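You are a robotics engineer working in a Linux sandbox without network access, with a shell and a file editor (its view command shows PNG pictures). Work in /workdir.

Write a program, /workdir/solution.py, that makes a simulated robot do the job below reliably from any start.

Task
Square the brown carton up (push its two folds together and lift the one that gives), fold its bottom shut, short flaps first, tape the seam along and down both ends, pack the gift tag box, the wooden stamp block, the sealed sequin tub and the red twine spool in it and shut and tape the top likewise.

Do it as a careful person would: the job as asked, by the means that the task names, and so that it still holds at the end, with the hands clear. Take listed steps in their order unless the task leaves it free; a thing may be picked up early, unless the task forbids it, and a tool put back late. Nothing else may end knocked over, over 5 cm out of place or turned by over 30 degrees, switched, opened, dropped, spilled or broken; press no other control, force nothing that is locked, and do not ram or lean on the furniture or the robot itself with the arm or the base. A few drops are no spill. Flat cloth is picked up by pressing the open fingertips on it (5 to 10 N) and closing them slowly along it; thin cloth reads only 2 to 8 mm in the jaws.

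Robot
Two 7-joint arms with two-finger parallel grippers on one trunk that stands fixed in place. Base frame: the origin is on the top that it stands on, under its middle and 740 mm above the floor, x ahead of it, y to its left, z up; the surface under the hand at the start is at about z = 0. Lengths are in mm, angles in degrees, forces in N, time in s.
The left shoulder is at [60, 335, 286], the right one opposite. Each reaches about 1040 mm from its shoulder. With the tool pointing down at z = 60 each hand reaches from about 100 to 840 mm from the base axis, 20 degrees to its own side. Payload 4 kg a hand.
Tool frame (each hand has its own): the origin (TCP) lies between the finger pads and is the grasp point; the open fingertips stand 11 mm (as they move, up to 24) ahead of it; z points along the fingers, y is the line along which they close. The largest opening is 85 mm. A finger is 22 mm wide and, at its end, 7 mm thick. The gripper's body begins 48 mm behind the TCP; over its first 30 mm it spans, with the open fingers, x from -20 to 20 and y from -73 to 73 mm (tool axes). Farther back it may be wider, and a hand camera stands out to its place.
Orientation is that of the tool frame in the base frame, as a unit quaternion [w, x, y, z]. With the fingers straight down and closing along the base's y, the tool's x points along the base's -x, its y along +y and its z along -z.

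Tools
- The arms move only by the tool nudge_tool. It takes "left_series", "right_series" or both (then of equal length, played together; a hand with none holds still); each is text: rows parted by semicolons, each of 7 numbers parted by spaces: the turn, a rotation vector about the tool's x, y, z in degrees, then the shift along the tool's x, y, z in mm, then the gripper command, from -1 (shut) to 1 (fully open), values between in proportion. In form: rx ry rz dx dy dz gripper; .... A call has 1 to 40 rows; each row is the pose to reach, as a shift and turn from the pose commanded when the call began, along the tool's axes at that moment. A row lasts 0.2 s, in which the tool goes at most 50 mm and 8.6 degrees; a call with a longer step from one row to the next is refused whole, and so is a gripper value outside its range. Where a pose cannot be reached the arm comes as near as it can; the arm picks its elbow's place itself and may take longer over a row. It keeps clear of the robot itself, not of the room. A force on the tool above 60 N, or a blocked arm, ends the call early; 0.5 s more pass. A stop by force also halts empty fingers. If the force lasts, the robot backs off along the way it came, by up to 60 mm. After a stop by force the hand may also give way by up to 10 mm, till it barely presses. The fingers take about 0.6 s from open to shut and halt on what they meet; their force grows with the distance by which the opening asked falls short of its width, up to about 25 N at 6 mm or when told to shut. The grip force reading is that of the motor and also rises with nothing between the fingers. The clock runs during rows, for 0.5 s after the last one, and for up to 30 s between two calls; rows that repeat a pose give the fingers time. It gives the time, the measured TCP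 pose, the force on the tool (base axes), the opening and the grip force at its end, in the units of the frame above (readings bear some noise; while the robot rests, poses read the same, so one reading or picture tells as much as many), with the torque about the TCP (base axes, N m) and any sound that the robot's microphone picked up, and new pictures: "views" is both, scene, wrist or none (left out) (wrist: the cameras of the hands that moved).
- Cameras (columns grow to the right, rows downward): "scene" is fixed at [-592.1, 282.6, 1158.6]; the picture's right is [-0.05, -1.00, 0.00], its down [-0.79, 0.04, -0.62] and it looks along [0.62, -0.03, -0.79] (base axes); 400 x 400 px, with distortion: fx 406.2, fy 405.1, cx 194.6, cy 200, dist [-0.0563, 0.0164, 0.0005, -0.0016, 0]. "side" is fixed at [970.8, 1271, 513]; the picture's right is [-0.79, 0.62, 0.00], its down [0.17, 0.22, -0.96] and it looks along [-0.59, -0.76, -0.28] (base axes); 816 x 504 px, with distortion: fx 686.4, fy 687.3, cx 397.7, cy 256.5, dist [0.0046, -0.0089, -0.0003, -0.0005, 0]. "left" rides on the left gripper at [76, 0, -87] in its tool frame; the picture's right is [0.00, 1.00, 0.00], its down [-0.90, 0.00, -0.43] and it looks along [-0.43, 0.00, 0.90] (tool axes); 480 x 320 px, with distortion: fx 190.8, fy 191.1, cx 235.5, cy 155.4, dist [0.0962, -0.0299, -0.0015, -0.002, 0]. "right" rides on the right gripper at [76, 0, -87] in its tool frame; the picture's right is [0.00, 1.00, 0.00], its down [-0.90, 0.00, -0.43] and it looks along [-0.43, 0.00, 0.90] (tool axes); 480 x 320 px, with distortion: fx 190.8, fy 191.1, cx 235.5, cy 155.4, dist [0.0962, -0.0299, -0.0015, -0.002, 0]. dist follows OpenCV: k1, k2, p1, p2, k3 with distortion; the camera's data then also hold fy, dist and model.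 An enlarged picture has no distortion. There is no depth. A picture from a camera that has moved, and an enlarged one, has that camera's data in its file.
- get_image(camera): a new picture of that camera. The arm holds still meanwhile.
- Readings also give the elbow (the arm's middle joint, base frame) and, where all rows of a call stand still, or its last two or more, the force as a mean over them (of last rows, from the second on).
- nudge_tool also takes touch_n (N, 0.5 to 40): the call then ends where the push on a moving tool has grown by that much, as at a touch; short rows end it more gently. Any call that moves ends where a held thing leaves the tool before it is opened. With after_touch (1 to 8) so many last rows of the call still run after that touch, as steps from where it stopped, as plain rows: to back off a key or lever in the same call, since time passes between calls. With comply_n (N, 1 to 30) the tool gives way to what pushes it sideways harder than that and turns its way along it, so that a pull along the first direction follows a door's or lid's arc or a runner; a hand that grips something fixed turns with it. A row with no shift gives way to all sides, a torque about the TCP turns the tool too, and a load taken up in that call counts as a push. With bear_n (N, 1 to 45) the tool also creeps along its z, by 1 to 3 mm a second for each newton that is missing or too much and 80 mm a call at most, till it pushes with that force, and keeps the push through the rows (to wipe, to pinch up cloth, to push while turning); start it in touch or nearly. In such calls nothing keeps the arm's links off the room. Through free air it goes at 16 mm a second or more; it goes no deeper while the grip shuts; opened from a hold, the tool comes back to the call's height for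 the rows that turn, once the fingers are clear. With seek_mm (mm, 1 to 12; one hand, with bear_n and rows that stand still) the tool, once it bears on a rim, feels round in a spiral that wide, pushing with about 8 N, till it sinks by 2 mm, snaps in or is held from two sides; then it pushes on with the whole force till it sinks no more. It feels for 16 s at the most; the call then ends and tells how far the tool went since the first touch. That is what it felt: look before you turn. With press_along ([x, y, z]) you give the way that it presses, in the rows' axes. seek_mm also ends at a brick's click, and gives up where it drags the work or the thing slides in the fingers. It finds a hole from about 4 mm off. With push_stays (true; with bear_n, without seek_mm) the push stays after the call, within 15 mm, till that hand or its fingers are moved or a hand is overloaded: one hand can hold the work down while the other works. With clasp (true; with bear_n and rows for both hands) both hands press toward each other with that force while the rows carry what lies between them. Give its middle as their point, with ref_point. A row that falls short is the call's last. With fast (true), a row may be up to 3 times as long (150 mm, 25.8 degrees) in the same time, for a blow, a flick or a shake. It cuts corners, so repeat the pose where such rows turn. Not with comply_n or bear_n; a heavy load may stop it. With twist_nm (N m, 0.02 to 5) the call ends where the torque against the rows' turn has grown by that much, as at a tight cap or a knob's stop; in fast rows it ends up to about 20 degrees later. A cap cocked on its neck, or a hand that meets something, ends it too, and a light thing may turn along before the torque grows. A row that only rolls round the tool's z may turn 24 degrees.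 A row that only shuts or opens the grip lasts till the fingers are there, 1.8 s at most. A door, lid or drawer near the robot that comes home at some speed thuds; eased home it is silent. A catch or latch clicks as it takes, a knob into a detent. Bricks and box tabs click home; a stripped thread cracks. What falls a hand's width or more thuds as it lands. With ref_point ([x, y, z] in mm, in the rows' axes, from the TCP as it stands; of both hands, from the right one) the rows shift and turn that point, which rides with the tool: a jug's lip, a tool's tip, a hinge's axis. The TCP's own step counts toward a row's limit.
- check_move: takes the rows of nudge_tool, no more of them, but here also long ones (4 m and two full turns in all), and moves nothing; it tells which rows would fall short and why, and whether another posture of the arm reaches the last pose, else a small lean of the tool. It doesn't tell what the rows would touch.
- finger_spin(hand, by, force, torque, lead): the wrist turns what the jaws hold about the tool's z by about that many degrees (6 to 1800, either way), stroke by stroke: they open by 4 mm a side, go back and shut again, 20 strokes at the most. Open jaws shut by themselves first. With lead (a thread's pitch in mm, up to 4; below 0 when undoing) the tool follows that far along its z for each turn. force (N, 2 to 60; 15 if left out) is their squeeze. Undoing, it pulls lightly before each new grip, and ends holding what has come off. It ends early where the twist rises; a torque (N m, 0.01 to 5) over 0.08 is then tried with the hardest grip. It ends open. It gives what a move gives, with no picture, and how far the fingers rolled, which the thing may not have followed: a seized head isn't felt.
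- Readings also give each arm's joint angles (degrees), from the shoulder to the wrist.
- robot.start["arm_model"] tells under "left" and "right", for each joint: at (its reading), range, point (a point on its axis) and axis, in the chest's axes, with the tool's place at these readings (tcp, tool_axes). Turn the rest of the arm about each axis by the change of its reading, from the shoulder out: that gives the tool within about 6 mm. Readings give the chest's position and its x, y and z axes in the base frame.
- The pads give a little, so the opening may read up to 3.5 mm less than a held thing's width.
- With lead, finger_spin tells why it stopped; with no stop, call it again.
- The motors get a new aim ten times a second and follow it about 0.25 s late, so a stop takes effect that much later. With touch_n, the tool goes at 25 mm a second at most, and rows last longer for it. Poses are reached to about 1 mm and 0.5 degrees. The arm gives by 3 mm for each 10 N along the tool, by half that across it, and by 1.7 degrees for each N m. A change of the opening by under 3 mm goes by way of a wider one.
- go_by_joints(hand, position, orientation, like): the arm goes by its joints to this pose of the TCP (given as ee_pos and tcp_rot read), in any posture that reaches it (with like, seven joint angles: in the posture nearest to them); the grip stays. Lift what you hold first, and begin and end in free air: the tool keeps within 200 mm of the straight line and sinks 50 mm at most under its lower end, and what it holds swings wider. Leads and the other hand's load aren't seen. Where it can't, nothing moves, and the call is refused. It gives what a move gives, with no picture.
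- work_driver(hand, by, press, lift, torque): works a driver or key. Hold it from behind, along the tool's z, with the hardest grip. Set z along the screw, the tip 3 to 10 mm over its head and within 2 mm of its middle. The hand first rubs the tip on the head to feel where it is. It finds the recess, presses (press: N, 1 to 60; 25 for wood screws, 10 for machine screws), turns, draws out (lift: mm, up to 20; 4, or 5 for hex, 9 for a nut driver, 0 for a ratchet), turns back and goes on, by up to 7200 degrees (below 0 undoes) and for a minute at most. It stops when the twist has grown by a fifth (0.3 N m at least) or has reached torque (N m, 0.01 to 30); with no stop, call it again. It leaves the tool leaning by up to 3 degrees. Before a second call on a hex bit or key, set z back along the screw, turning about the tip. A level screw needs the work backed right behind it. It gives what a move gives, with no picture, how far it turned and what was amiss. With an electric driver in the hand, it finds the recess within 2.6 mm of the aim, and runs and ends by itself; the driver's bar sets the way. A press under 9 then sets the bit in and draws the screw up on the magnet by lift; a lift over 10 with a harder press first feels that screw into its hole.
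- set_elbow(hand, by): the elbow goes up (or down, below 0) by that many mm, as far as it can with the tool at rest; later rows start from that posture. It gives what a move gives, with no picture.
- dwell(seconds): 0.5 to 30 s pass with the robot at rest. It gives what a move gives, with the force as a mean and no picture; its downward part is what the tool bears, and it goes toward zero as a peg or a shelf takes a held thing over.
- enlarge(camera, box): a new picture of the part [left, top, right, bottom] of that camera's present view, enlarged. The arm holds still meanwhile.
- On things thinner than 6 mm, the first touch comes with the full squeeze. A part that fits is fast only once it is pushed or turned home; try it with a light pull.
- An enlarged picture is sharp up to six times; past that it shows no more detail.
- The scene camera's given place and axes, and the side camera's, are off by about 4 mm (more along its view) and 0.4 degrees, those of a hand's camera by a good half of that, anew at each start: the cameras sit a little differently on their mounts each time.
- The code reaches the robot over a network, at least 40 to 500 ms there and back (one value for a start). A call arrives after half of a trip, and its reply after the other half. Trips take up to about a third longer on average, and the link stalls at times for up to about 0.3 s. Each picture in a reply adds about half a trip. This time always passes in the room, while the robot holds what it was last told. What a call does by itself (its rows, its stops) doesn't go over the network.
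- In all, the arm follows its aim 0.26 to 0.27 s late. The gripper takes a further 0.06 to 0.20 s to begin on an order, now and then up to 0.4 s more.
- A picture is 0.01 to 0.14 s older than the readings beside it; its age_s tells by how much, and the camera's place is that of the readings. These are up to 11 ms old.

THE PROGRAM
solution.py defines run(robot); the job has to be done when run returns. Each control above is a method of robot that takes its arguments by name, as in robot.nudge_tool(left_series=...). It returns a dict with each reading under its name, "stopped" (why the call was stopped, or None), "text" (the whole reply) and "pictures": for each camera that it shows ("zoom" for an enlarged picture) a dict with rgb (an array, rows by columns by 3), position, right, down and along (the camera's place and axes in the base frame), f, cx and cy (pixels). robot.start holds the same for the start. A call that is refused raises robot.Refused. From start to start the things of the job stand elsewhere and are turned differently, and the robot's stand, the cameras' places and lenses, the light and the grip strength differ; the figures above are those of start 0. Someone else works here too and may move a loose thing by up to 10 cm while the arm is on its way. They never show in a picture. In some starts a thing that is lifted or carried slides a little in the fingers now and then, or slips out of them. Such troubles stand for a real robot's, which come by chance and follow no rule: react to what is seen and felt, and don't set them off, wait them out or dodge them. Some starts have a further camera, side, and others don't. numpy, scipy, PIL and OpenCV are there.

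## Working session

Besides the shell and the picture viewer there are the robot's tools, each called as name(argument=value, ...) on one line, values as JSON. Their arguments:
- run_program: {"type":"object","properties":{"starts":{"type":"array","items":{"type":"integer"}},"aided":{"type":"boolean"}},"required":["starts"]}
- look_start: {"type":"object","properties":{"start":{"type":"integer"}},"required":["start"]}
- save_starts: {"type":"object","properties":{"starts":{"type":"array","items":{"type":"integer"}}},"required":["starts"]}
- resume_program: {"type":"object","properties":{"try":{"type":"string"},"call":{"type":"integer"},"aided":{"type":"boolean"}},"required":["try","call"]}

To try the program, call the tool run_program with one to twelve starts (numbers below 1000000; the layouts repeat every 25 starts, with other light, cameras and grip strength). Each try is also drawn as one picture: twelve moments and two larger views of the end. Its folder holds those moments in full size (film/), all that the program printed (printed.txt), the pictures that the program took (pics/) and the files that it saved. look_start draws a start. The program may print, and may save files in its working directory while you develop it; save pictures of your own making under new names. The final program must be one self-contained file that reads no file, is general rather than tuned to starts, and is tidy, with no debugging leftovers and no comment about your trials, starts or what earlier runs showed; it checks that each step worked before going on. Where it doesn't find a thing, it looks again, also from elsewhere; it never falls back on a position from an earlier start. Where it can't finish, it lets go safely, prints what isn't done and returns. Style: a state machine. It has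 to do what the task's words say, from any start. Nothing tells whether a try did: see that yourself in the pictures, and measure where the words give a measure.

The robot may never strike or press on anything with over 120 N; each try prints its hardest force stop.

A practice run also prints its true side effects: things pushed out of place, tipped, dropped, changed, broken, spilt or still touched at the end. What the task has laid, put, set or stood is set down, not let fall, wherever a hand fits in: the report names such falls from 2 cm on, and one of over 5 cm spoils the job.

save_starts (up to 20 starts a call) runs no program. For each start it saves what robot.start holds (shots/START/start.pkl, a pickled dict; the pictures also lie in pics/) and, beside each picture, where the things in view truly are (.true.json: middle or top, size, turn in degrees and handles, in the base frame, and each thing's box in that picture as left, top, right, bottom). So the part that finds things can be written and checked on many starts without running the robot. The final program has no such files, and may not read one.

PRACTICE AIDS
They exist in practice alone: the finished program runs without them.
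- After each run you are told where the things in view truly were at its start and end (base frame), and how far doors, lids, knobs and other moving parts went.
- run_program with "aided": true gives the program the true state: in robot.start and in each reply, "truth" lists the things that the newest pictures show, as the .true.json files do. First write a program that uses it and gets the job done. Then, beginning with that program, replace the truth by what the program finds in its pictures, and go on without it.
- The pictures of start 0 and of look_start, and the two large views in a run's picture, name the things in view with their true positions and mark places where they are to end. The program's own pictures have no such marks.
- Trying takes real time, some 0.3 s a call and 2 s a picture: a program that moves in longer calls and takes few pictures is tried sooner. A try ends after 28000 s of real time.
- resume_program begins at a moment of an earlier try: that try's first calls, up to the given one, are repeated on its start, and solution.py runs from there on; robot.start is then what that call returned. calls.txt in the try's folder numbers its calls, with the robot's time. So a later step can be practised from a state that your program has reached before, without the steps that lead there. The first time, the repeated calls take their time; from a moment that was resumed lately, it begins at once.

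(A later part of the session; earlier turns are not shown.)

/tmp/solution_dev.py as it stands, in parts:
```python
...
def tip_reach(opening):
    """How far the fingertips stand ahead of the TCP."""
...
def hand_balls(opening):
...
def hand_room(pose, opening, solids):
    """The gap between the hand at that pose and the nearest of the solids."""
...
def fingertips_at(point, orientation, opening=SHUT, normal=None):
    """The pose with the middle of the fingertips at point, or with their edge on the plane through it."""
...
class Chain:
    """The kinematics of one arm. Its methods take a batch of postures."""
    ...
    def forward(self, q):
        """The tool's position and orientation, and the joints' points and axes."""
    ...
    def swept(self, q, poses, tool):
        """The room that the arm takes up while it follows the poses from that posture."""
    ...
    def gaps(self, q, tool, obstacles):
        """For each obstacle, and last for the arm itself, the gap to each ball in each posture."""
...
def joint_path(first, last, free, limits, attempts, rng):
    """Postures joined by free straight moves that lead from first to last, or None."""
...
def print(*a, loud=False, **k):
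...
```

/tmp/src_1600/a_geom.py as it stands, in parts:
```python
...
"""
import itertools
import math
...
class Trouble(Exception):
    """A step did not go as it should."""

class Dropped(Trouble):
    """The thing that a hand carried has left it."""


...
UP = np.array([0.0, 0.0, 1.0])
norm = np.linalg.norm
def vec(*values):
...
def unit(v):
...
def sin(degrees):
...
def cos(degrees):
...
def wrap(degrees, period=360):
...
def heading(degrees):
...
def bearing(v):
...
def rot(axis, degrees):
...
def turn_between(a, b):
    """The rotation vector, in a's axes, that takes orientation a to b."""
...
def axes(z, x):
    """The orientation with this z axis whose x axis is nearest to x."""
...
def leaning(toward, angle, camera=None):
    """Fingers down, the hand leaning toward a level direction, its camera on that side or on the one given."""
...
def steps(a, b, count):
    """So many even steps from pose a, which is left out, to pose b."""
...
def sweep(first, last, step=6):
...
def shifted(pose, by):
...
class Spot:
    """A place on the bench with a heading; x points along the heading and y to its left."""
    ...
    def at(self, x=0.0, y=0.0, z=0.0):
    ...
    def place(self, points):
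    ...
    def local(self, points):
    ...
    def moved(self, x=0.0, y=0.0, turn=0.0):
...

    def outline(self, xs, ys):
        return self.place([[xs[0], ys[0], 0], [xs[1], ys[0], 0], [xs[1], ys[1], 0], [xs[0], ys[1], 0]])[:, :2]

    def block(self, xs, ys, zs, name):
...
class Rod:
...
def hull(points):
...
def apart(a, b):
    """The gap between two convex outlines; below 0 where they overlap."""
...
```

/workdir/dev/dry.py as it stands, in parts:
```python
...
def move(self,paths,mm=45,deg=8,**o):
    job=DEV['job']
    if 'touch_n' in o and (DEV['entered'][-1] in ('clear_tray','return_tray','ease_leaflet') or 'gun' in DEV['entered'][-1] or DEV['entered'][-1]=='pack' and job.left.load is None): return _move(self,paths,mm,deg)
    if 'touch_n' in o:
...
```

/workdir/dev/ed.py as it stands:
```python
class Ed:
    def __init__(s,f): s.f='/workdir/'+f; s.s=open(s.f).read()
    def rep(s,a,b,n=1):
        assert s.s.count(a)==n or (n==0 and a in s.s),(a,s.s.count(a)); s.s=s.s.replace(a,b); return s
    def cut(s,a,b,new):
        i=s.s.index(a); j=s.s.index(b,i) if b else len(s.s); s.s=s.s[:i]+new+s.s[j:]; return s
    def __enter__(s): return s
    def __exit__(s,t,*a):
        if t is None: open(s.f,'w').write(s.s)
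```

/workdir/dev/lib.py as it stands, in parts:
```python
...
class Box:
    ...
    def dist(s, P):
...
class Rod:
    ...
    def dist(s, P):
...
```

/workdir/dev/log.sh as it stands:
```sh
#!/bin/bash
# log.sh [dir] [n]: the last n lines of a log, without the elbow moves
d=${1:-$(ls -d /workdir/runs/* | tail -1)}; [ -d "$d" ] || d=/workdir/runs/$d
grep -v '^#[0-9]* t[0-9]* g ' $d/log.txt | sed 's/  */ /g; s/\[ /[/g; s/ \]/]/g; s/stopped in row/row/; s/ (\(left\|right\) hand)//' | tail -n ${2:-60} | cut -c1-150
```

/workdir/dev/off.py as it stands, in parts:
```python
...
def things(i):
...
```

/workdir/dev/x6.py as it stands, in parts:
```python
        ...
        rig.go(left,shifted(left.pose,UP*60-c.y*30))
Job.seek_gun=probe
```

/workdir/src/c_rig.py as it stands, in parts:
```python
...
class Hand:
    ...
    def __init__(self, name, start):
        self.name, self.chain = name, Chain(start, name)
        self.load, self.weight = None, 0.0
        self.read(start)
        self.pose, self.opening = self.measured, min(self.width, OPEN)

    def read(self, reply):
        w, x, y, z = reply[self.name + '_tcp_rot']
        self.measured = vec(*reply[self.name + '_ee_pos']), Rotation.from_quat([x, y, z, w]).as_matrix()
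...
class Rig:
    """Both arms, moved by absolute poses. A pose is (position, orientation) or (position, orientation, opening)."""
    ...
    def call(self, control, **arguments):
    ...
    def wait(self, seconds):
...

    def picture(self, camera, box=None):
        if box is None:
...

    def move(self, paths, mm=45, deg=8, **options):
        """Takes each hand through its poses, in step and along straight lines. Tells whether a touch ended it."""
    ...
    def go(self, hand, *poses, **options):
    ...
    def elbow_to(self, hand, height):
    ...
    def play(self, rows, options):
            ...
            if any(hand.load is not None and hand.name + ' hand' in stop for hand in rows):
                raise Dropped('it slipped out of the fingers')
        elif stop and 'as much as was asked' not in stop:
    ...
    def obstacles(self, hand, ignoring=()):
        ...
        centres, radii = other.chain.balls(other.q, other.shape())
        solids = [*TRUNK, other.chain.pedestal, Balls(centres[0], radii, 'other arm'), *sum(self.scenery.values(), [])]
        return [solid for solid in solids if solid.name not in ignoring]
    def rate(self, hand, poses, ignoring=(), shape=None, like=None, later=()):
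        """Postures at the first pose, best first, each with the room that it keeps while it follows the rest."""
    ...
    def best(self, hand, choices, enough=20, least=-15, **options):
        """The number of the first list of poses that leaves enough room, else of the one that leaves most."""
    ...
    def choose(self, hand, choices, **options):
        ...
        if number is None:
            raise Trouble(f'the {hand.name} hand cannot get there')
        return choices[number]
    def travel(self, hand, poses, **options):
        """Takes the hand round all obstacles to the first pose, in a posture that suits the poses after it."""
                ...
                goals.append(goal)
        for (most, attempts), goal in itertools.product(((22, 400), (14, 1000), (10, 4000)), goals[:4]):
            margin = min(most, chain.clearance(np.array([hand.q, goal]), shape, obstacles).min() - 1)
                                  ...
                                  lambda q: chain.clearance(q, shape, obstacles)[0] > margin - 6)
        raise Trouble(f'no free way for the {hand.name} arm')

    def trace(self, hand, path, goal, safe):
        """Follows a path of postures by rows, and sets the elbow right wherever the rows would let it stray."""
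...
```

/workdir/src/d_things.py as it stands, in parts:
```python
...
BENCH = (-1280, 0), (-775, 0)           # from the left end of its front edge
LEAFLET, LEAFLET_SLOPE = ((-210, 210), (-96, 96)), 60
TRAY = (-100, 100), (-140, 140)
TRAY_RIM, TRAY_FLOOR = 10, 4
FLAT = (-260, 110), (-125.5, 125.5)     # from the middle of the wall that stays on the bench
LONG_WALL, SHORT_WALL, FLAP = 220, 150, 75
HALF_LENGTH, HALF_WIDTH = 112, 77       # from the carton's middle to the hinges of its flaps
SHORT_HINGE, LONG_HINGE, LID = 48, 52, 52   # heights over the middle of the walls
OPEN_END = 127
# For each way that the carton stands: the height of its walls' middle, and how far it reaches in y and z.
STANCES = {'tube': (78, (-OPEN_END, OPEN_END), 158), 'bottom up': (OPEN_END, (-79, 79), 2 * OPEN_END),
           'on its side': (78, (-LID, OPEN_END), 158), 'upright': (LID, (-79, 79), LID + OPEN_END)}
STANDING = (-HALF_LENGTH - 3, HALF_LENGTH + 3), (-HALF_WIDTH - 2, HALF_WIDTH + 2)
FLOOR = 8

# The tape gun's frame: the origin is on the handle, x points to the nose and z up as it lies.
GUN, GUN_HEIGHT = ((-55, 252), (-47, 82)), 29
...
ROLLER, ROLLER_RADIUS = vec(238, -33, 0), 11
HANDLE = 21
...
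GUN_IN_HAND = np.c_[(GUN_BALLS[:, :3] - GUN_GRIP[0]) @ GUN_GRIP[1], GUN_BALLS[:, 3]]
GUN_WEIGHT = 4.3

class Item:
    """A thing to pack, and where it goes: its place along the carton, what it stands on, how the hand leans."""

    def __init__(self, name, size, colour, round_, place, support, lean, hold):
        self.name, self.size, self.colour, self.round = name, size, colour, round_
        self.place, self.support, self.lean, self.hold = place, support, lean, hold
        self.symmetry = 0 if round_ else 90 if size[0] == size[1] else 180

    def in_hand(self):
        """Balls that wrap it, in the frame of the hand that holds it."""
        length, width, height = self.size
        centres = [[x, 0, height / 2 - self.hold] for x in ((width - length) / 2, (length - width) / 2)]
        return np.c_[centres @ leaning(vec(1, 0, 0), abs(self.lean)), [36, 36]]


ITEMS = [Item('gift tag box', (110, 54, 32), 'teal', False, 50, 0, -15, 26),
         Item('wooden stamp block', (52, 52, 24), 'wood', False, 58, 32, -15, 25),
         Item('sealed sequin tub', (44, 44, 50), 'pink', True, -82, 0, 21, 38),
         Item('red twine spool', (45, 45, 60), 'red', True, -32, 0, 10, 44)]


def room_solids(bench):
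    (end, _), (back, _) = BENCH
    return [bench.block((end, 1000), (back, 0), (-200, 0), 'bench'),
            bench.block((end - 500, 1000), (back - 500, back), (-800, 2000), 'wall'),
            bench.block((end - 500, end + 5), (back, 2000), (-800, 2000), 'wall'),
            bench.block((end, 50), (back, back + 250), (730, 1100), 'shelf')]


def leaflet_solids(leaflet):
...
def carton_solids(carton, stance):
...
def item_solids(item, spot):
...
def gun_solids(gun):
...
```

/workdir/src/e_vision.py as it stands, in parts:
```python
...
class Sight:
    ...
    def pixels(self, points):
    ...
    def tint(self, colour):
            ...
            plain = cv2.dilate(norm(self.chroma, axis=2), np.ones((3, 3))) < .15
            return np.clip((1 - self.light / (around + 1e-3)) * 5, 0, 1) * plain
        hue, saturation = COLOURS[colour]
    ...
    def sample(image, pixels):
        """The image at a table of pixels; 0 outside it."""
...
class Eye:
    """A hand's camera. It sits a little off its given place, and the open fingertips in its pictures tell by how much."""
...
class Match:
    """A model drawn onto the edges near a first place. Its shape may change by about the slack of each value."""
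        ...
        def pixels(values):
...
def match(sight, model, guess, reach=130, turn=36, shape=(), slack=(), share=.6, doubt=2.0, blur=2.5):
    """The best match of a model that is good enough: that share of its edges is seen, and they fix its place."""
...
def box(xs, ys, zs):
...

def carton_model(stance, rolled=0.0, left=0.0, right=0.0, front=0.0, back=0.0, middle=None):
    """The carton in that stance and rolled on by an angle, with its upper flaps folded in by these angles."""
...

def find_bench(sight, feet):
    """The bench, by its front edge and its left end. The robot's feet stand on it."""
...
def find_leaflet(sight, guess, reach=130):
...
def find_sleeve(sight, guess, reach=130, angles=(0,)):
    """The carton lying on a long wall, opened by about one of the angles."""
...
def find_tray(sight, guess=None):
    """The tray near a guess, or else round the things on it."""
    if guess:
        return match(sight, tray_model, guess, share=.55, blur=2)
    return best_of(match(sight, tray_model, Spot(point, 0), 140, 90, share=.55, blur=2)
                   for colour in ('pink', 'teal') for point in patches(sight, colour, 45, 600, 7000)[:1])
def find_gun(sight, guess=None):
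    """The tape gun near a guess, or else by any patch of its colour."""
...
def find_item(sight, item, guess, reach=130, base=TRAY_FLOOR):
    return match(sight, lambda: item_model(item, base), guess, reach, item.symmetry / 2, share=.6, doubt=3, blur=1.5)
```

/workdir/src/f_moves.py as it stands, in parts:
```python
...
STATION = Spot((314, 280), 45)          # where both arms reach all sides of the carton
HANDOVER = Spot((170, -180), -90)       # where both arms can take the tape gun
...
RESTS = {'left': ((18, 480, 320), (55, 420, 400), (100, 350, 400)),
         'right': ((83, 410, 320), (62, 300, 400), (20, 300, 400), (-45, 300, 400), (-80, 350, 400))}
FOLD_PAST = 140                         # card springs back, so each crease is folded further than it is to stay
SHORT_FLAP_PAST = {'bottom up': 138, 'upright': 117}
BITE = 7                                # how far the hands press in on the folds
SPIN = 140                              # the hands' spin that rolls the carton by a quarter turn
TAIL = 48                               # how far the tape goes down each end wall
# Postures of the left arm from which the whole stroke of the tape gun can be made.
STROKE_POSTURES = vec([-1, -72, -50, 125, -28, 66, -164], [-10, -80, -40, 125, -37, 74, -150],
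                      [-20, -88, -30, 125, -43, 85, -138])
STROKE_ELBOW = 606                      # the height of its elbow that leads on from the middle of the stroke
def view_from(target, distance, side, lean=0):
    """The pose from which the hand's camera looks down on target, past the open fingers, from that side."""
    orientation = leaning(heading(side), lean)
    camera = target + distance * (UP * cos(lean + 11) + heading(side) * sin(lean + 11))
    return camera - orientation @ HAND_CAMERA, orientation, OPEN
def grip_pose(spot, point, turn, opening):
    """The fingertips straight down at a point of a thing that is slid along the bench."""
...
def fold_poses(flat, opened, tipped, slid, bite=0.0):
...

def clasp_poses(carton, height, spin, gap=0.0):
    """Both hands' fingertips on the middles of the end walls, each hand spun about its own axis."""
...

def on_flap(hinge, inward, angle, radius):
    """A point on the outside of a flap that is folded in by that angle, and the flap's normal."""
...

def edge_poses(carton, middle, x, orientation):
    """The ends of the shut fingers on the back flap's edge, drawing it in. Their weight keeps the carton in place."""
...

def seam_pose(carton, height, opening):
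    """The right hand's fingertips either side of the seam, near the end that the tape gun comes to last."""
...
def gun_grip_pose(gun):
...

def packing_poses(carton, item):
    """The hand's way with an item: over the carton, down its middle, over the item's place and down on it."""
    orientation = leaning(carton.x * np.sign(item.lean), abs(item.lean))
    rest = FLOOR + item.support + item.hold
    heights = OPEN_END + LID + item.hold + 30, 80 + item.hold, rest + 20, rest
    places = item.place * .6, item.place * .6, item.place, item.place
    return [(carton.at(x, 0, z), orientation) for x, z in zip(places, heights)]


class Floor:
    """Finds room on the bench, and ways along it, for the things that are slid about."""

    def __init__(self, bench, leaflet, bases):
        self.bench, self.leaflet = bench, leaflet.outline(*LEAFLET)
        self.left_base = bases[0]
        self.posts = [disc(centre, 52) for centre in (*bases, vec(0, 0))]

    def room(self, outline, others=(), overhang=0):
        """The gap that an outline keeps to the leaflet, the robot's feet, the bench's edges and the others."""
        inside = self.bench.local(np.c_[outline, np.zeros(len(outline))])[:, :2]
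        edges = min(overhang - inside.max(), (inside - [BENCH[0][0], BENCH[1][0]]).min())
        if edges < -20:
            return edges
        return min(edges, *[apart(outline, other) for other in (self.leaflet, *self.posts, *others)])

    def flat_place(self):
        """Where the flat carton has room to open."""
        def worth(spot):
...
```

View /workdir/dev/m.png

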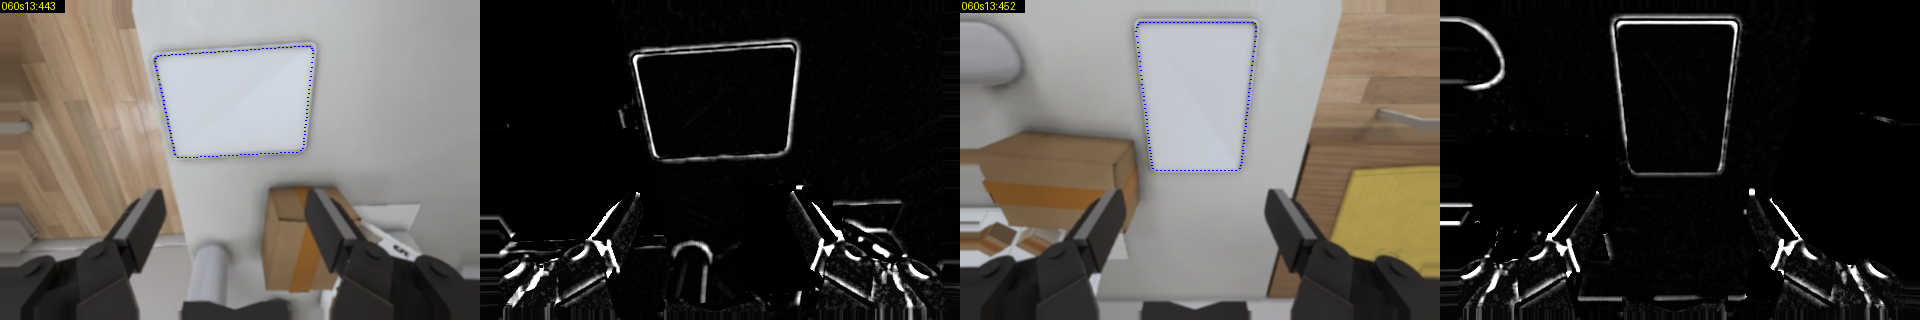

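```bash
cd /workdir; cp -r src /tmp/src_old; dev/log.sh 063_start104 600 | grep -A75 '== square_up' | cut -c1-140; grep -B12 -m1 'square_up: ' runs/063_start100/log.txt | cut -c1-150
```

```text
== square_up at call 59, t 152
#60 t159 n l [711.8 -32.5 152.1] F [-0.1 0.4 0.3] w42 [-44 34 -28 96 19 55 -39] 
#62 t162 n r [223.1 -6.2 239.1] F [0.5 -0.5 0.3] w42 [-71 -38 -125 79 -28 77 -8] 
#64 t165 n r [292.6 -17.3 151.6] F [0.4 0.8 -0.2] w42 [-86 -48 -139 72 -30 71 -6] 
#66 t168 n l [711.6 -31.5 30.] F [-1.1 -0.4 -0.1] w42 [-42 46 -27 101 30 40 -48] 
#67 t169 n l [710.5 -32.5 22.4] F [-1.5 -1.6 0.6] w42 [-42 47 -26 102 30 39 -48] row 1: touch
#68 t170 n l [710.8 -31.1 24.5] F [-0.6 0.5 0.1] w42 [-42 46 -26 102 30 38 -48] 
#69 t172 n r [291.2 -15.4 29.8] F [0.4 1.1 0.8] w42 [-91 -54 -151 80 -29 54 -6] 
#70 t173 n r [290.9 -15.3 22.3] F [-0.4 0.8 0.8] w42 [-91 -55 -151 80 -30 53 -5] row 1: touch
#71 t174 n r [291.3 -16.2 23.3] F [-0.1 -0.6 -0.6] w42 [-91 -55 -151 80 -30 53 -6] 
#72 t176 n l [696.4 -30.3 23.9] F [0.8 0. 0.4] w42 [-41 45 -25 105 30 36 -49] 
#73 t178 n r [306.8 -17.9 23.1] F [0.1 -0.6 0.4] w42 [-92 -57 -151 76 -30 56 -6] row 1: touch
#74 t184 n r [339.6 -20.7 77.6] F [-27.3 2.4 8.2] w43 [-95 -58 -148 61 -29 72 -8] oF [29.1 -2. -0.9] 
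#75 t186 n l [700.9 -30.3 24.] F [5.4 -0.3 -0.2] w42 [-40 45 -25 105 31 36 -50] 
#75 t186 n r [355.9 -15.8 116.1] F [-5.1 1. 3.2] w43 [-93 -53 -146 65 -29 67 -7] 
#76 t193 n l [527.1 -24.5 184.4] F [22.1 -1.9 5.8] w43 [-51 34 -41 102 4 75 -39] 
#76 t193 n r [331.9 -14.1 148.9] F [-22.1 1.7 -6.2] w42 [-79 -42 -139 88 -28 42 -6] 
#77 t200 d l [527.1 -24.3 184.4] F [22.2 -0.7 5.] w43 [-51 34 -41 102 4 75 -39] oF [-22. 1.5 -5.7] 
#77 t200 d r [332. -13.9 148.8] F [-22. 1.5 -5.7] w42 [-79 -42 -139 88 -28 42 -6] oF [22.2 -0.7 5.] 
#78 t202 n l [558.3 -24.9 137.1] F [0.4 -0.1 -1.5] w42 [-48 41 -37 100 8 71 -38] 
#78 t202 n r [338.6 -13.4 161.] F [-1.6 0.4 1.1] w42 [-82 -42 -140 84 -26 46 -7] 
#79 t206 n l [610.7 -28.1 24.7] F [-0.4 0.3 2.3] w42 [-46 56 -33 93 16 64 -37] 
#79 t206 n r [288.4 -12.4 161.1] F [-0.1 -0.4 -0.3] w42 [-75 -38 -138 94 -26 42 -8] 
#80 t208 n l [671.7 -30.1 205.7] F [0.9 -0.1 -0.7] w42 [-47 46 -35 72 10 94 -34] 
== roll at call 80, t 208
#81 t211 n l [461.2 -22.8 355.4] F [-0.5 -0.2 0.2] w85 [-55 -11 -41 104 -7 84 -31] 
 truth: carton [437, -20, 2] yaw -132 tilt 0, left wall=91.5
#84 t216 n l [605.6 -27.4 207.] F [0. 0. -0.4] w0 [-49 44 -37 81 6 93 4] 
#86 t224 n r [272.1 5.2 190.8] F [0.8 1.2 0.7] w0 [-78 -27 -156 106 24 26 130] 
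#87 t226 n r [271.8 -10.7 207.7] F [0. -0.3 0.4] w0 [-81 -24 -162 109 35 23 154] 
#88 t228 n l [595. -26. 97.] F [0.4 0.8 0.4] w0 [-58 62 -59 89 27 82 -13] 
#88 t228 n r [283.5 -12.2 97.1] F [-0.4 0.8 0.] w0 [-75 -40 -150 113 38 3 144] 
#89 t230 n l [575.2 -28.8 98.] F [1.1 -0.7 0.] w0 [-59 61 -59 94 26 79 -15] 
#89 t230 n r [302.9 -13.4 98.9] F [-0.4 0.8 -1.1] w0 [-79 -40 -154 110 39 5 146] 
#90 t231 n l [574.1 -27.2 97.8] F [4.9 -1.2 0.9] w0 [-59 60 -59 94 26 79 -15] 
#90 t231 n r [303.8 -14.1 98.3] F [-5.4 0.4 2.7] w0 [-78 -40 -153 110 39 6 145] 
#91 t232 n l [573.7 -27. 97.9] F [6.4 -0.5 0.8] w0 [-59 60 -59 94 26 79 -15] 
#91 t232 n r [304. -13.9 98.2] F [-7.1 -0.1 3.4] w0 [-78 -40 -153 110 39 6 145] 
gap -5.4189716918002135 6.790024205681793
#92 t238 n l [553. 23. 187.7] F [7.7 0.6 0.9] w0 [-34 38 -22 90 -5 84 -131] 
#92 t238 n r [286.4 22.8 185.8] F [-8.1 -0.4 -0.2] w0 [-64 -32 -131 110 -18 18 62] 
squeeze 7.845680200317657
#93 t240 n l [553.3 24.1 164.1] F [10.8 1.1 2.7] w0 [-33 40 -21 91 -4 81 -131] 
#93 t240 n r [287. 22.7 161.7] F [-11.1 0.9 4.3] w0 [-67 -34 -135 112 -20 13 63] 
#94 t242 n l [573.8 24.5 143.3] F [0.3 -0.4 0.] w0 [-32 44 -20 87 -4 81 -129] 
#94 t242 n r [266.1 24. 143.5] F [-0.4 -0.3 -0.4] w0 [-65 -35 -136 117 -21 8 62] 
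#95 t244 n l [592.8 21.8 255.8] F [0.6 1.1 0.4] w0 [-34 38 -21 76 -5 99 -132] 
#95 t244 n r [246.4 25. 255.4] F [0.3 -0.1 0.3] w0 [-48 -25 -116 110 -10 27 55] 
== fold_short at call 95, t 244
#96 t246 n l [421.4 44.6 454.5] F [-0.3 0. 0.3] w85 [-18 -4 -27 83 -2 101 -153] 
 truth: carton [421, -43, 126] yaw -136 tilt 90, front T=3.5
#99 t252 n l [574.5 36.9 309.8] F [0.2 -0.6 0.2] w0 [-41 35 -40 74 2 101 -43] 
#100 t256 n r [263.4 30.2 309.8] F [-0.5 0.9 -0.5] w0 [-71 -16 -144 97 9 44 143] 
#101 t263 n l [497.9 34. 167.5] F [0. 0.7 1.5] w0 [-40 37 -40 102 3 72 -44] 
#101 t263 n r [341. 31.5 168.7] F [2.2 0.6 3.2] w0 [-87 -33 -153 101 -1 22 151] 
 truth: carton [422, -43, 126] yaw -136 tilt 90, front T=2.3, left B=133.2, left wall=89.8, right B=133.3
#103 t272 d l [498.7 33.9 166.1] F [-3. 1.6 2.6] w0 [-40 37 -40 102 3 72 -44] oF [0.4 -0.3 3.1] 
#103 t272 d r [340.7 31.4 167.8] F [0.4 -0.3 3.1] w0 [-87 -33 -153 101 -1 22 151] oF [-3. 1.6 2.6] 
#104 t274 n l [590.9 35.9 284.2] F [0.6 -0.1 0.7] w0 [-40 37 -40 74 4 99 -42] 
#104 t274 n r [248.3 30.7 287.2] F [0.2 -0.4 -0.2] w0 [-68 -16 -142 102 10 40 140] 
== fold_long at call 104, t 274
#105 t277 n l [394.8 32.8 454.4] F [0.4 -0.4 0.7] w85 [-38 -10 -42 86 -7 102 -49] 
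 truth: carton [422, -43, 127] yaw -136 tilt 90, front T=2.4, left B=80.7, left wall=89.5, right B=80.3
#108 t283 n l [421.2 2.5 291.] F [-0.3 -0.7 -0.1] w85 [-22 -2 -34 112 3 76 -146] 
#110 t286 n l [420. 1.1 229.3] F [0.2 0.5 0.] w85 [-4 2 -19 121 6 64 -151] 
#111 t288 n l [422.5 4.5 177.8] F [0.7 -0.6 1.8] w85 [-3 8 -18 126 8 53 -155] 
 truth: carton [423, -42, 126] yaw -136 tilt 90, front T=2.6, left B=98.2, left wall=89.3, right B=98.1
#113 t292 n r [452. 173.1 398.5] F [0.5 0.5 1.3] w0 [-79 -23 -126 103 42 0 143] 
#115 t296 n r [483. 195.6 421.7] F [-0.3 -0.8 0.2] w0 [-85 -25 -125 100 68 -7 120] 
#117 t301 n r [341.7 115.5 318.2] F [0.8 0.2 0.] w0 [-99 -35 -125 70 137 -85 104] 
#119 t304 n r [342.1 115.3 287.9] F [-0.8 0.7 -0.6] w0 [-94 -40 -114 74 128 -86 112] 
#120 t305 n r [340.8 115.8 276.5] F [0.1 -0.6 1.2] w0 [-94 -41 -114 76 127 -84 113] row 1: touch
#121 t307 n r [340.8 116. 276.] F [-1.3 -1.3 6.7] w0 [-94 -41 -114 76 127 -84 113] 
#122 t308 n r [340.5 116.1 275.8] F [-2.5 -0.4 8.9] w0 [-94 -41 -114 76 127 -84 113] 
#123 t310 n r [340.5 116.4 275.7] F [-3.3 -0.5 12.6] w0 [-94 -40 -114 77 127 -84 113] 
sink -8.250280702519653
#51 t104 n l [552.9  16.2  22.4] F [-0.4  0.5  1.9] w42 [-22  37 -18 125  30  22 -67]  stopped in row 1 (left hand): touch
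#52 t104 n l [552.5  16.2  23.5] F [-0.6 -0.3 -0.3] w42 [-22  37 -19 125  30  22 -67]  
#53 t106 n r [133.9  24.   29.4] F [ 0.1 -0.2  0.2] w42 [ -79  -42 -149  112  -36   36    0]  
#54 t107 n r [133.5  23.2  22.2] F [ 0.7 -0.1  0. ] w42 [ -79  -43 -149  113  -38   35    1]  stopped in row 1 (right hand): touch
#55 t108 n r [133.4  23.5  24.6] F [0.2 0.9 0.2] w42 [ -79  -42 -149  113  -37   35    1]  
#56 t109 n l [538.9  16.2  24.2] F [ 0.2  0.1 -0.4] w42 [-20  36 -18 127  30  20 -69]  
#57 t111 n r [149.6  23.6  23.8] F [-0.3  0.3 -0.5] w42 [ -80  -44 -148  110  -37   37    2]  stopped in row 1 (right hand): touch
#58 t118 n r [180.2  22.8  78.2] F [-28.2   3.    9. ] w43 [ -82  -43 -143   99  -32   54   -1] oF [29.9 -1.1 -1.1] 
#59 t119 n l [543.6  17.5  23.8] F [4.1 0.7 0.9] w42 [-20  36 -17 127  30  20 -69]  
#59 t119 n r [198.8  24.8 116.3] F [-3.3  0.1  1.1] w42 [ -76  -37 -138  102  -30   48   -3]  
#60 t126 n l [471.7  19.4 183.4] F [ 1.3 -0.2 -0.9] w42 [-43  30 -41 108   0  70 -44]  stopped in row 28 (right hand): the arm was blocked (hand on so
#60 t126 n r [273.5  25.  156.7] F [-2.7  1.  -0.4] w42 [ -73  -36 -134  102  -29   37   -4]  
square_up: stopped in row 28 (right hand): the arm was blocked (hand on something outside)
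```

```bash
cd /workdir; python3 - <<'EOF'
import sys; sys.path.insert(0,'dev')
from ed import Ed
with Ed('src/c_rig.py') as e:
    e.rep('''        self.name, self.chain = name, Chain(start, name)
''','''        self.name, self.chain, self.eye = name, Chain(start, name), Eye()
''')
    e.rep('''        self.pose, self.opening = self.measured, min(self.width, OPEN)
''','''        self.pose, self.opening = self.measured, min(self.width, OPEN)
        if name in start['pictures']:
            self.eye.sight(start['pictures'][name], self.measured, self.width)
''')
    e.cut('    def picture(self','    def move(','''    def sight(self, hand):
        picture = self.call('get_image', camera=hand.name)['pictures'][hand.name]
        return hand.eye.sight(picture, hand.measured, hand.width)

''')
    e.cut('        for (most, attempts), goal in','        raise Trouble(f\'no free way','''        extra = vec(*[10 * (solid.name == 'other arm') for solid in obstacles], 0)
        for (most, attempts), goal in itertools.product(((22, 400), (14, 1000), (10, 4000)), goals[:4]):
            margins = np.minimum(most + extra, chain.gaps(np.array([hand.q, goal]), shape, obstacles).min((1, 2)) - 1)

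            def spare(q):
                return (chain.gaps(q, shape, obstacles).min(2).T - margins).min(1)

            path = joint_path(hand.q, goal, lambda q: (spare(q) > 0) & (chain.forward(q)[0][:, 2] < 680),
                              chain.limits * .97, attempts, self.rng)
            if path:
                return self.trace(hand, path, (*poses[0][:2], opening), lambda q: spare(q)[0] > -6)
''')
with Ed('src/e_vision.py') as e:
    e.rep("(1 - self.light / (around + 1e-3)) * 5","(1 - self.light / (around + 1e-3)) * 7")
    e.rep("tray_model, guess, share=.55","tray_model, guess, share=.45").rep("140, 90, share=.55","140, 90, share=.45")
    e.rep("item.symmetry / 2, share=.6","item.symmetry / 2, share=.5")
    e.cut('def carton_model','def find_bench','''def carton_model(stance, flaps, rolled=0.0, middle=None):
    """The carton in that stance and rolled on by an angle, its left, right, front and back flaps folded in by so much."""
    def flap(hinge, inward, half, angle):
        edge = hinge + FLAP * (inward * sin(angle) + UP * cos(angle))
        outer, along = 2 * (UP * sin(angle) - inward * cos(angle)), half * vec(-inward[1], inward[0], 0)
        return vec(*[end + along * way + outer * face for end in (hinge, edge) for way in (1, -1) for face in (1, -1)])

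    low = -OPEN_END if stance in ('tube', 'bottom up') else -LID
    parts = [box((-HALF_LENGTH - 1, HALF_LENGTH + 1), (-HALF_WIDTH - 1, HALF_WIDTH + 1), (low, LID))]
    for side, short, long in zip((1, -1), flaps[:2], flaps[2:]):
        parts += [flap(vec(side * (HALF_LENGTH - 1), 0, SHORT_HINGE), vec(-side, 0, 0), SHORT_WALL / 2 - 2, short),
                  flap(vec(0, side * (HALF_WIDTH - 1), LONG_HINGE), vec(0, -side, 0), LONG_WALL / 2, long)]
    turn = rot((1, 0, 0), rolled - 90 * (stance in ('tube', 'on its side')))
    return [('card', part @ turn.T + UP * (middle or STANCES[stance][0])) for part in parts]


''')
    e.s+='''

def find_carton(sight, guess, stance, flaps):
    """The squared carton in that stance. Each flap is tried at every angle where it can come to rest."""
    def model(*flaps):
        return carton_model(stance, flaps)

    def slack(flaps):
        return [3 if angle in (0, 90) else 9 for angle in flaps]

    found = match(sight, model, guess, shape=flaps, slack=slack(flaps), share=.35, doubt=4)
    if found and stance in SHUTTING:
        for index, angle in ((index, angle) for index, rests in enumerate(FLAP_RESTS) for angle in rests):
            if angle != flaps[index]:
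                others = (*flaps[:index], angle, *flaps[index + 1:])
                other = Match(sight, model, found.spot, others, slack(others))
                if other.share > found.share + .05:
                    found, flaps = other, others
    return found if found and found.share > .55 else None


def taped(sight, points, aside):
    """Whether a strip runs through the points whose colour differs from that of the card to either side of it."""
    middle, *sides = (sight.sample(sight.chroma, sight.pixels(points + by)[None])[0] for by in (0, aside, -aside))
    return (np.minimum(*[norm(middle - side, axis=1) for side in sides]) > .07).mean() > .7
'''
with Ed('src/d_things.py') as e:
    e.rep('''STANDING = (''','''SHUTTING = {'bottom up': 'bottom', 'upright': 'top'}
FLAP_RESTS = (0, 81), (0, 81), (0, 53, 90), (0, 53, 90)     # as made, folded and sprung back, taped down
STANDING = (''')
    e.cut('class Item:','def room_solids','''class Item:
    """A thing to pack: its size and looks, its place along the carton and what it stands on there, and how it is held.

    The hand leans by `lean` toward the carton's middle and grips at `hold`: so far along its length and so high.
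    """

    def __init__(self, name, size, colour, round_, place, support, lean, hold):
        self.name, self.size, self.colour, self.round = name, size, colour, round_
        self.place, self.support, self.lean, self.hold = place, support, lean, vec(hold[0], 0, hold[1])
        self.symmetry = 0 if round_ else 90 if size[0] == size[1] else 180

    def grip(self, spot, base):
        """The pose of the hand that holds it when it stands at that spot and height."""
        return spot.place(self.hold) + UP * base, leaning(spot.x, self.lean)

    def in_hand(self):
        """Balls that wrap it, in the frame of the hand that holds it."""
        length, width, height = self.size
        centres = vec(*[(x, 0, height / 2) for x in ((width - length) / 2, (length - width) / 2)]) - self.hold
        return np.c_[centres @ leaning(vec(1, 0, 0), self.lean), [36, 36]]


ITEMS = [Item('gift tag box', (110, 54, 32), 'teal', False, 50, 0, 15, (15, 31)),
         Item('wooden stamp block', (52, 52, 24), 'wood', False, 58, 32, 15, (0, 25)),
         Item('sealed sequin tub', (44, 44, 50), 'pink', True, -82, 0, 21, (0, 38)),
         Item('red twine spool', (45, 45, 60), 'red', True, -32, 0, 10, (0, 44))]


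''')
with Ed('src/f_moves.py') as e:
    e.rep('FOLD_PAST = 140 ','FOLD_PAST = 135 ')
    e.rep('''SPIN = 140                              # the hands' spin that rolls the carton by a quarter turn''',
          '''SPIN = 156                              # the hands' spin that rolls the carton by about a quarter turn''')
    e.rep('cos(lean + 11) + heading(side) * sin(lean + 11)','cos(lean + 14) + heading(side) * sin(lean + 14)')
    e.cut('def edge_poses','def seam_pose','''def edge_poses(carton, middle, side, x, orientation, first, last):
    """The ends of the shut fingers on a long flap's edge, drawing it along. Their push keeps the carton in place."""
    hinge = carton.at(x, side * HALF_WIDTH, middle + LONG_HINGE)
    return [fingertips_at(hinge + FLAP * (UP * cos(angle) - side * carton.y * sin(angle)), orientation)
            for angle in sweep(first, last, 4)]


''')
    e.cut('def packing_poses','class Floor','''def packing_poses(carton, item):
    """The hand's way with an item: over the carton, down its middle, over the item's place and down on it."""
    bottom = FLOOR + item.support
    stops = (.6, OPEN_END + LID + 30), (.6, 80), (1, bottom + 20), (1, bottom)
    return [item.grip(carton.moved(item.place * share, turn=180 * (item.place > 0)), base) for share, base in stops]


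def leaflet_grips(leaflet):
    """Ways to pinch the leaflet's board, at its top edge or at a side edge."""
    slope = UP * sin(LEAFLET_SLOPE) - leaflet.y * cos(LEAFLET_SLOPE)
    edges = [(x, 300, 0) for x in (0, 100, -100, 180, -180)] + [(x, 296, x / 5) for x in (200, -200)]
    edges += [(x, 230, x / 3) for x in (204, -204)]
    return [(leaflet.at(x, LEAFLET[1][1]) + slope * up, axes(-slope * cos(turn) - leaflet.x * sin(turn), across))
            for x, up, turn in edges for across in np.outer((1, -1), leaflet.x * cos(turn) - slope * sin(turn))]


def leaflet_place(home):
    """Where the leaflet is to stand: at home, or eased back by the finger's width or two that the carton needs."""
    def gap(spot):
        return apart(STATION.outline(*STANDING), spot.outline(*LEAFLET))

    spots = [Spot(home.centre - STATION.y * back, home.yaw + turn) for back in range(0, 31, 3) for turn in range(-12, 13, 2)]
    return home if gap(home) > 5 else max(spots, key=lambda spot: min(gap(spot), 22) - .4 * abs(spot.yaw - home.yaw)
                                          - .2 * norm(spot.centre - home.centre))


''')
EOF
cat > src/g_job.py <<'EOF'
# ---------------------------------------------------------------------------------------------- skills

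class Worker:
    """What is known of the things on the bench, and the looks and moves that the states are made of."""

    def __init__(self, robot):
        self.rig = Rig(robot)
        self.left, self.right = self.rig.left, self.rig.right
        self.bench = self.leaflet = self.leaflet_goal = self.carton = self.tray = self.tray_home = None
        self.gun = self.gun_home = self.gun_rest = None
        self.items = {}
        self.stance, self.opened, self.flaps = 'flat', 0.0, (0, 0, 0, 0)

    @property
    def floor(self):
        return Floor(self.bench, self.leaflet, [self.left.chain.base, self.right.chain.base])

    def furnish(self):
        """Tells the planner where things were last seen. Till the leaflet is found, the hands keep high."""
        scenery = self.rig.scenery = {}
        if self.bench:
            scenery['room'] = room_solids(self.bench)
        if self.leaflet:
            scenery['leaflet'] = leaflet_solids(self.leaflet)
        else:
            scenery['unseen'] = [Spot((0, 0), 0).block((150, 900), (-900, 900), (0, 260), 'unseen')]
        if self.carton and self.stance in STANCES:
            scenery['carton'] = carton_solids(self.carton, self.stance)
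        if self.gun:
            scenery['gun'] = gun_solids(self.gun)
        for item in ITEMS:
            if item.name in self.items:
                scenery[item.name] = item_solids(item, self.items[item.name])

    # ------------------------------------------------------------------ looking

    def look(self, what, views, find):
        """Looks for a thing, view after view. A view is a hand, what it aims at and a choice of poses for it."""
        rig = self.rig
        for hand, target, poses in views:
            number = rig.best(hand, [[pose] for pose in poses], enough=30, least=5, ignoring=('other arm',))
            if number is None:
                continue
            position, orientation, _ = pose = poses[number]
            try:
                self.reach(hand, [pose], sight=Rod(target, position + orientation @ HAND_CAMERA, 70, 'sight'))
            except NoWay:
                continue
            sight = rig.sight(hand)
            self.mind_leaflet(sight)
            found = find(sight)
            if found:
                return found
        raise Trouble(f'cannot find the {what}')

    def views_of(self, target, distance, hand=None, side=None):
        """Views down on target, the nearer free hand's first; then from other sides and from farther off."""
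        hands = [hand] if hand else [hand for hand in (self.left, self.right) if hand.load is None]
        hands.sort(key=lambda hand: norm(hand.chain.base - target))
        views = []
        for (turn, more), hand in itertools.product(((0, 0), (90, 70), (-90, 130)), hands):
            first, home = bearing(hand.pose[1][:, 0]) if side is None else side, bearing(hand.chain.base - target)
            poses = [view_from(target, distance + more, first + turn + by) for by in (0, 45, -45, 90, -90, 135, -135, 180)]
            poses += [view_from(target, distance + more, home + turn / 3, lean) for lean in (15, 30)]
            views.append((hand, target, poses))
        return views

    def views_round(self, first):
        """Views of all the bench, beginning with the part at that place on it."""
        places = sorted(BENCH_PARTS, key=lambda place: math.dist(place, first))
        return [view for place in places for view in self.views_of(self.bench.at(*place), 460)[:2]]

    def mind_leaflet(self, sight):
        """Notes where the leaflet is, if the picture shows that it is no longer where it was."""
        if self.leaflet and Match(sight, leaflet_model, self.leaflet).share < .3:
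            found = find_leaflet(sight, self.leaflet)
            if found and not found.spot.near(self.leaflet, 15, 4):
                self.leaflet = found.spot
                self.furnish()

    def look_at_leaflet(self):
        views = self.views_of(self.leaflet.at(y=60, z=100), 400, side=self.bench.yaw + 90)
        self.leaflet = self.look('leaflet', views, lambda sight: find_leaflet(sight, self.leaflet, 160)).spot
        self.furnish()

    def look_at_sleeve(self, angles=(0,)):
        found = self.look('carton', self.views_of(self.carton.at(-60), 400),
                          lambda sight: find_sleeve(sight, self.carton, angles=angles))
        self.carton, self.opened = found.spot, found.shape[0]
        return self.carton

    def look_at_carton(self, other_stance=None):
        """Sees where the squared carton is and how its flaps stand, or that it is in the other stance."""
        def find(sight):
            finds = [(find_carton(sight, self.carton, stance, flaps), stance) for stance, flaps in chances]
            return max(((found, stance) for found, stance in finds if found), key=lambda find: find[0].share, default=None)

        chances = [(self.stance, [min(rests, key=lambda rest: abs(rest - angle))
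                                  for angle, rests in zip(self.flaps, FLAP_RESTS)])]
        if other_stance:
            chances.append(other_stance)
        views = self.views_of(self.carton.at(z=STANCES[self.stance][2]), 310)
        found, self.stance = self.look('carton', views, find)
        self.carton, self.flaps = found.spot, tuple(found.shape)
        self.furnish()
        return self.carton

    def look_at_tray(self, wanted):
        """Sees where the tray is, and those of the wanted things that are on it or beside it."""
        def find(sight):
            found = find_tray(sight, self.tray) or find_tray(sight)
            for item in wanted if found else ():
                seen = find_item(sight, item, found.spot, 170)
                if seen:
                    self.items[item.name] = seen.spot
            return found

        views = self.views_of(self.tray.centre, 400) if self.tray else []
        self.tray = self.look('tray', views + self.views_round((0, 0)), find).spot
        self.furnish()
        return self.tray

    def look_at_gun(self, hand):
        grip, middle = (*gun_grip_pose(self.gun), OPEN), self.gun.at(100)
        views = [(hand, middle, [shifted(grip, UP * height - self.gun.x * back) for back in (30, 70, 110)])
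                 for height in (190, 270)]
        guess, self.gun = self.gun, None
        self.gun = self.look('tape gun', views + self.views_of(middle, 400, hand), lambda sight: find_gun(sight, guess)).spot
        self.furnish()
        return self.gun

    # ------------------------------------------------------------------ small moves

    def rest(self, hand, later=()):
        """Takes the hand to the first of its waiting places where it has room, turning it no more than need be."""
        orientations = [leaning(heading(side), 0) for side in range(0, 360, 45)]
        orientations.sort(key=lambda orientation: norm(turn_between(hand.pose[1], orientation)))
        choices = [[(hand.chain.base + heading(side) * distance + UP * height, orientation)]
                   for side, distance, height in RESTS[hand.name] for orientation in orientations]
        number = self.rig.best(hand, choices, enough=35, least=10, later=later)
        if number is not None:
            self.rig.travel(hand, choices[number], later=later)
        return number is not None

    def reach(self, hand, poses, ignoring=(), sight=None, **options):
        """Takes the hand to the first of the poses, with the other arm out of their way and out of its sight."""
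        rig, other = self.rig, self.rig.other(hand)
        alone, together = (rig.rate(hand, poses, (*ignoring, *more), **options) for more in (['other arm'], []))
        cramped = alone and (not together or together[0][1] < min(alone[0][1] - 2, 35))
        if cramped or sight and other.chain.gaps(other.q, other.shape(), [sight])[0].min() < 0:
            for q, _ in alone[:12:3]:
                if self.rest(other, [hand.chain.swept(q, poses, hand.shape())] + [sight] * bool(sight)):
                    break
        rig.travel(hand, poses, ignoring=ignoring, **options)

    def rise(self, hand, by):
        self.rig.go(hand, shifted(hand.pose, UP * by))

    def back_off(self, hand):
        """Lets go of what the fingers only pinch, and lifts the hand clear of all things."""
        rig = self.rig
        if hand.load is None and hand.width > hand.opening + 1.5:
            rig.grip(hand, min(hand.width + 14, OPEN))
        solids = [solid for solid in sum(rig.scenery.values(), []) if solid.name != 'unseen']
        height = next((by for by in range(0, 300, 20) if hand.pose[0][2] + by > 110
                       and hand_room(shifted(hand.pose, UP * by), hand.width, solids) > 25), 100)
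        ways = [[hand.pose, shifted(hand.pose, UP * height - hand.pose[1][:, 2] * back)] for back in (0, 40)]
        number = rig.best(hand, ways, enough=5, like=hand.q, ignoring=('carton', 'gun', 'leaflet', 'unseen', *self.items))
        if height and number is not None:
            rig.go(hand, ways[number][1], touch_n=15)

    def feel_bench(self, hand, pose):
        """Lowers the fingertips to the bench under the pose, and leaves them just over it."""
        self.rig.go(hand, shifted(pose, UP * 8))
        if not self.rig.go(hand, shifted(pose, UP * -14), touch_n=2):
            raise Trouble('the fingertips do not meet the bench')
        self.rig.go(hand, shifted(hand.measured, UP * 1.5))

    def press(self, hand, direction, force, stiffness):
        """Shifts the hand along direction till it pushes with about that force. Gives the shift."""
        total = 0.0
        for _ in range(6):
            missing = force + hand.force @ direction
            if abs(missing) < .2 * force:
                return total
            step = np.clip(missing / stiffness, -6, 6)
            pose = shifted(hand.pose, direction * step)
            self.rig.go(hand, pose, pose, pose, mm=3)
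            total += step
        if -hand.force @ direction < .5 * force:
            raise Trouble(f'the {hand.name} hand meets nothing to press on')
        return total

    def hold_down(self, hand, force):
        """Leaves the hand pressing down with that force while the other one works."""
        self.rig.go(hand, *[hand.pose] * 8, bear_n=force, press_along=(-UP @ hand.pose[1]).tolist(), push_stays=True)
        if hand.force[2] < .6 * force:
            raise Trouble(f'the {hand.name} hand has no hold on the carton')

    def draw_flap(self, hand, poses):
        """Bears on a flap's edge at the first of the poses and draws it through the rest."""
        rig = self.rig
        rig.go(hand, shifted(poses[0], UP * 10))
        if not rig.go(hand, shifted(poses[0], UP * -10), touch_n=3):
            raise Trouble('the fingertips miss the edge of the flap')
        sink = hand.pose[0][2] - poses[0][0][2] - self.press(hand, -UP, 12, 2.5)
        rig.go(hand, *[shifted(pose, UP * sink) for pose in poses], mm=4)

    # ------------------------------------------------------------------ sliding and carrying

    def reach_to_slide(self, hands, way, grips, ignoring):
        """Takes a hand over one of the grips on a thing. Gives it and its poses along as much of the way as it can go."""
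        for count, hand in itertools.product(range(len(way), 1, -2), hands):
            choices = []
            for grip in grips:
                poses = [grip_pose(spot, *grip) for spot in way[:count]]
                choices.append([shifted(poses[0], UP * 110), *poses, shifted(poses[-1], UP * 110)])
            number = self.rig.best(hand, choices, enough=12, least=4, ignoring=('other arm', *ignoring))
            if number is not None:
                self.reach(hand, choices[number], ignoring=ignoring)
                return hand, choices[number][1:-1]
        raise Trouble('no hand can slide it')

    def drag(self, hands, way, points):
        """Slides the carton along the way, pressing on it at one of the points."""
        rig = self.rig
        grips = [(point, turn, OPEN) for point, turn in itertools.product(points, (0, -45, -90, 45, 180, 135))]
        hand, poses = self.reach_to_slide(hands, way, grips, ('carton',))
        rig.go(hand, shifted(poses[0], UP * 12))
        if not rig.go(hand, shifted(poses[0], UP * -8), touch_n=6):
            raise Trouble('the fingertips do not meet the carton')
        rig.go(hand, *[hand.pose] * 4, bear_n=10)
        sunk = UP * (hand.pose[0][2] - poses[0][0][2])
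        rig.go(hand, *[shifted(pose, sunk) for pose in poses[1:]], mm=15, deg=3, bear_n=10)
        self.rise(hand, 110)
        self.carton = way[len(poses) - 1]
        self.furnish()

    def slide_tray(self, goal):
        """Pinches the tray's rim and slides the tray to goal."""
        rig, hand, tray = self.rig, self.left, self.tray
        carton = self.carton.outline(*(FLAT if self.stance == 'flat' else STANDING))
        way = self.floor.way(TRAY, tray, goal, [carton, *self.floor.posts])
        pull = unit(tray.local(goal.centre) + 1e-6)
        half_x, half_y = TRAY[0][1] - 2, TRAY[1][1] - 2
        rim = [(side * half_x, y, 90) for side in (1, -1) for y in np.linspace(-110, 110, 9)]
        rim += [(x, side * half_y, 0) for side in (1, -1) for x in np.linspace(-70, 70, 5)]
        rim.sort(key=lambda point: abs(point[0] * pull[1] - point[1] * pull[0]) - .2 * (point[:2] @ pull[:2]))
        solids = [solid for name in self.items for solid in rig.scenery[name]]
        grips = [((x, y, TRAY_FLOOR + 2.5), turn + flip, 24) for x, y, turn in rim for flip in (0, 180)]
        grips = [grip for grip in grips if hand_room(grip_pose(tray, *grip), 24, solids) > 3]
        _, poses = self.reach_to_slide([hand], way, grips, tuple(self.items))
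        goal = way[len(poses) - 1]
        rig.go(hand, shifted(poses[0], UP * 70))
        if rig.go(hand, poses[0], touch_n=8) and hand.pose[0][2] > poses[0][0][2] + 3:
            raise Trouble('the fingers land on something beside the rim')
        rig.grip(hand, SHUT)
        if not 1.2 < hand.width < 9:
            raise Trouble('the rim is not in the fingers')
        rig.go(hand, *[pose[:2] for pose in poses[1:]], mm=12, deg=3)
        rig.grip(hand, 24)
        self.rise(hand, 110)
        self.tray, self.items = goal, {name: goal.along_with(tray, spot) for name, spot in self.items.items()}
        self.furnish()

    def carry_carton(self, stance):
        """Lifts the carton between the fingertips and sets it down at the station, in that stance.

        To roll it by a quarter turn about its length, both hands spin about their own axes.
        """
        rig, hands, carton = self.rig, (self.left, self.right), self.carton
        spin = SPIN * (stance != self.stance)
        low, down = STANCES[self.stance][0], STANCES[stance][0]
        high = ROLL_HEIGHT if spin else low + 12
        firsts = []

        def play(*stops, **options):
            poses = [[clasp_pose(spot, side, height, first + turn, gap) for spot, height, turn, gap in stops]
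                     for side, first in zip((1, -1), firsts)]
            return rig.move(dict(zip(hands, poses)), **options)

        def squeeze():
            return (self.left.force - self.right.force) @ carton.x / 2

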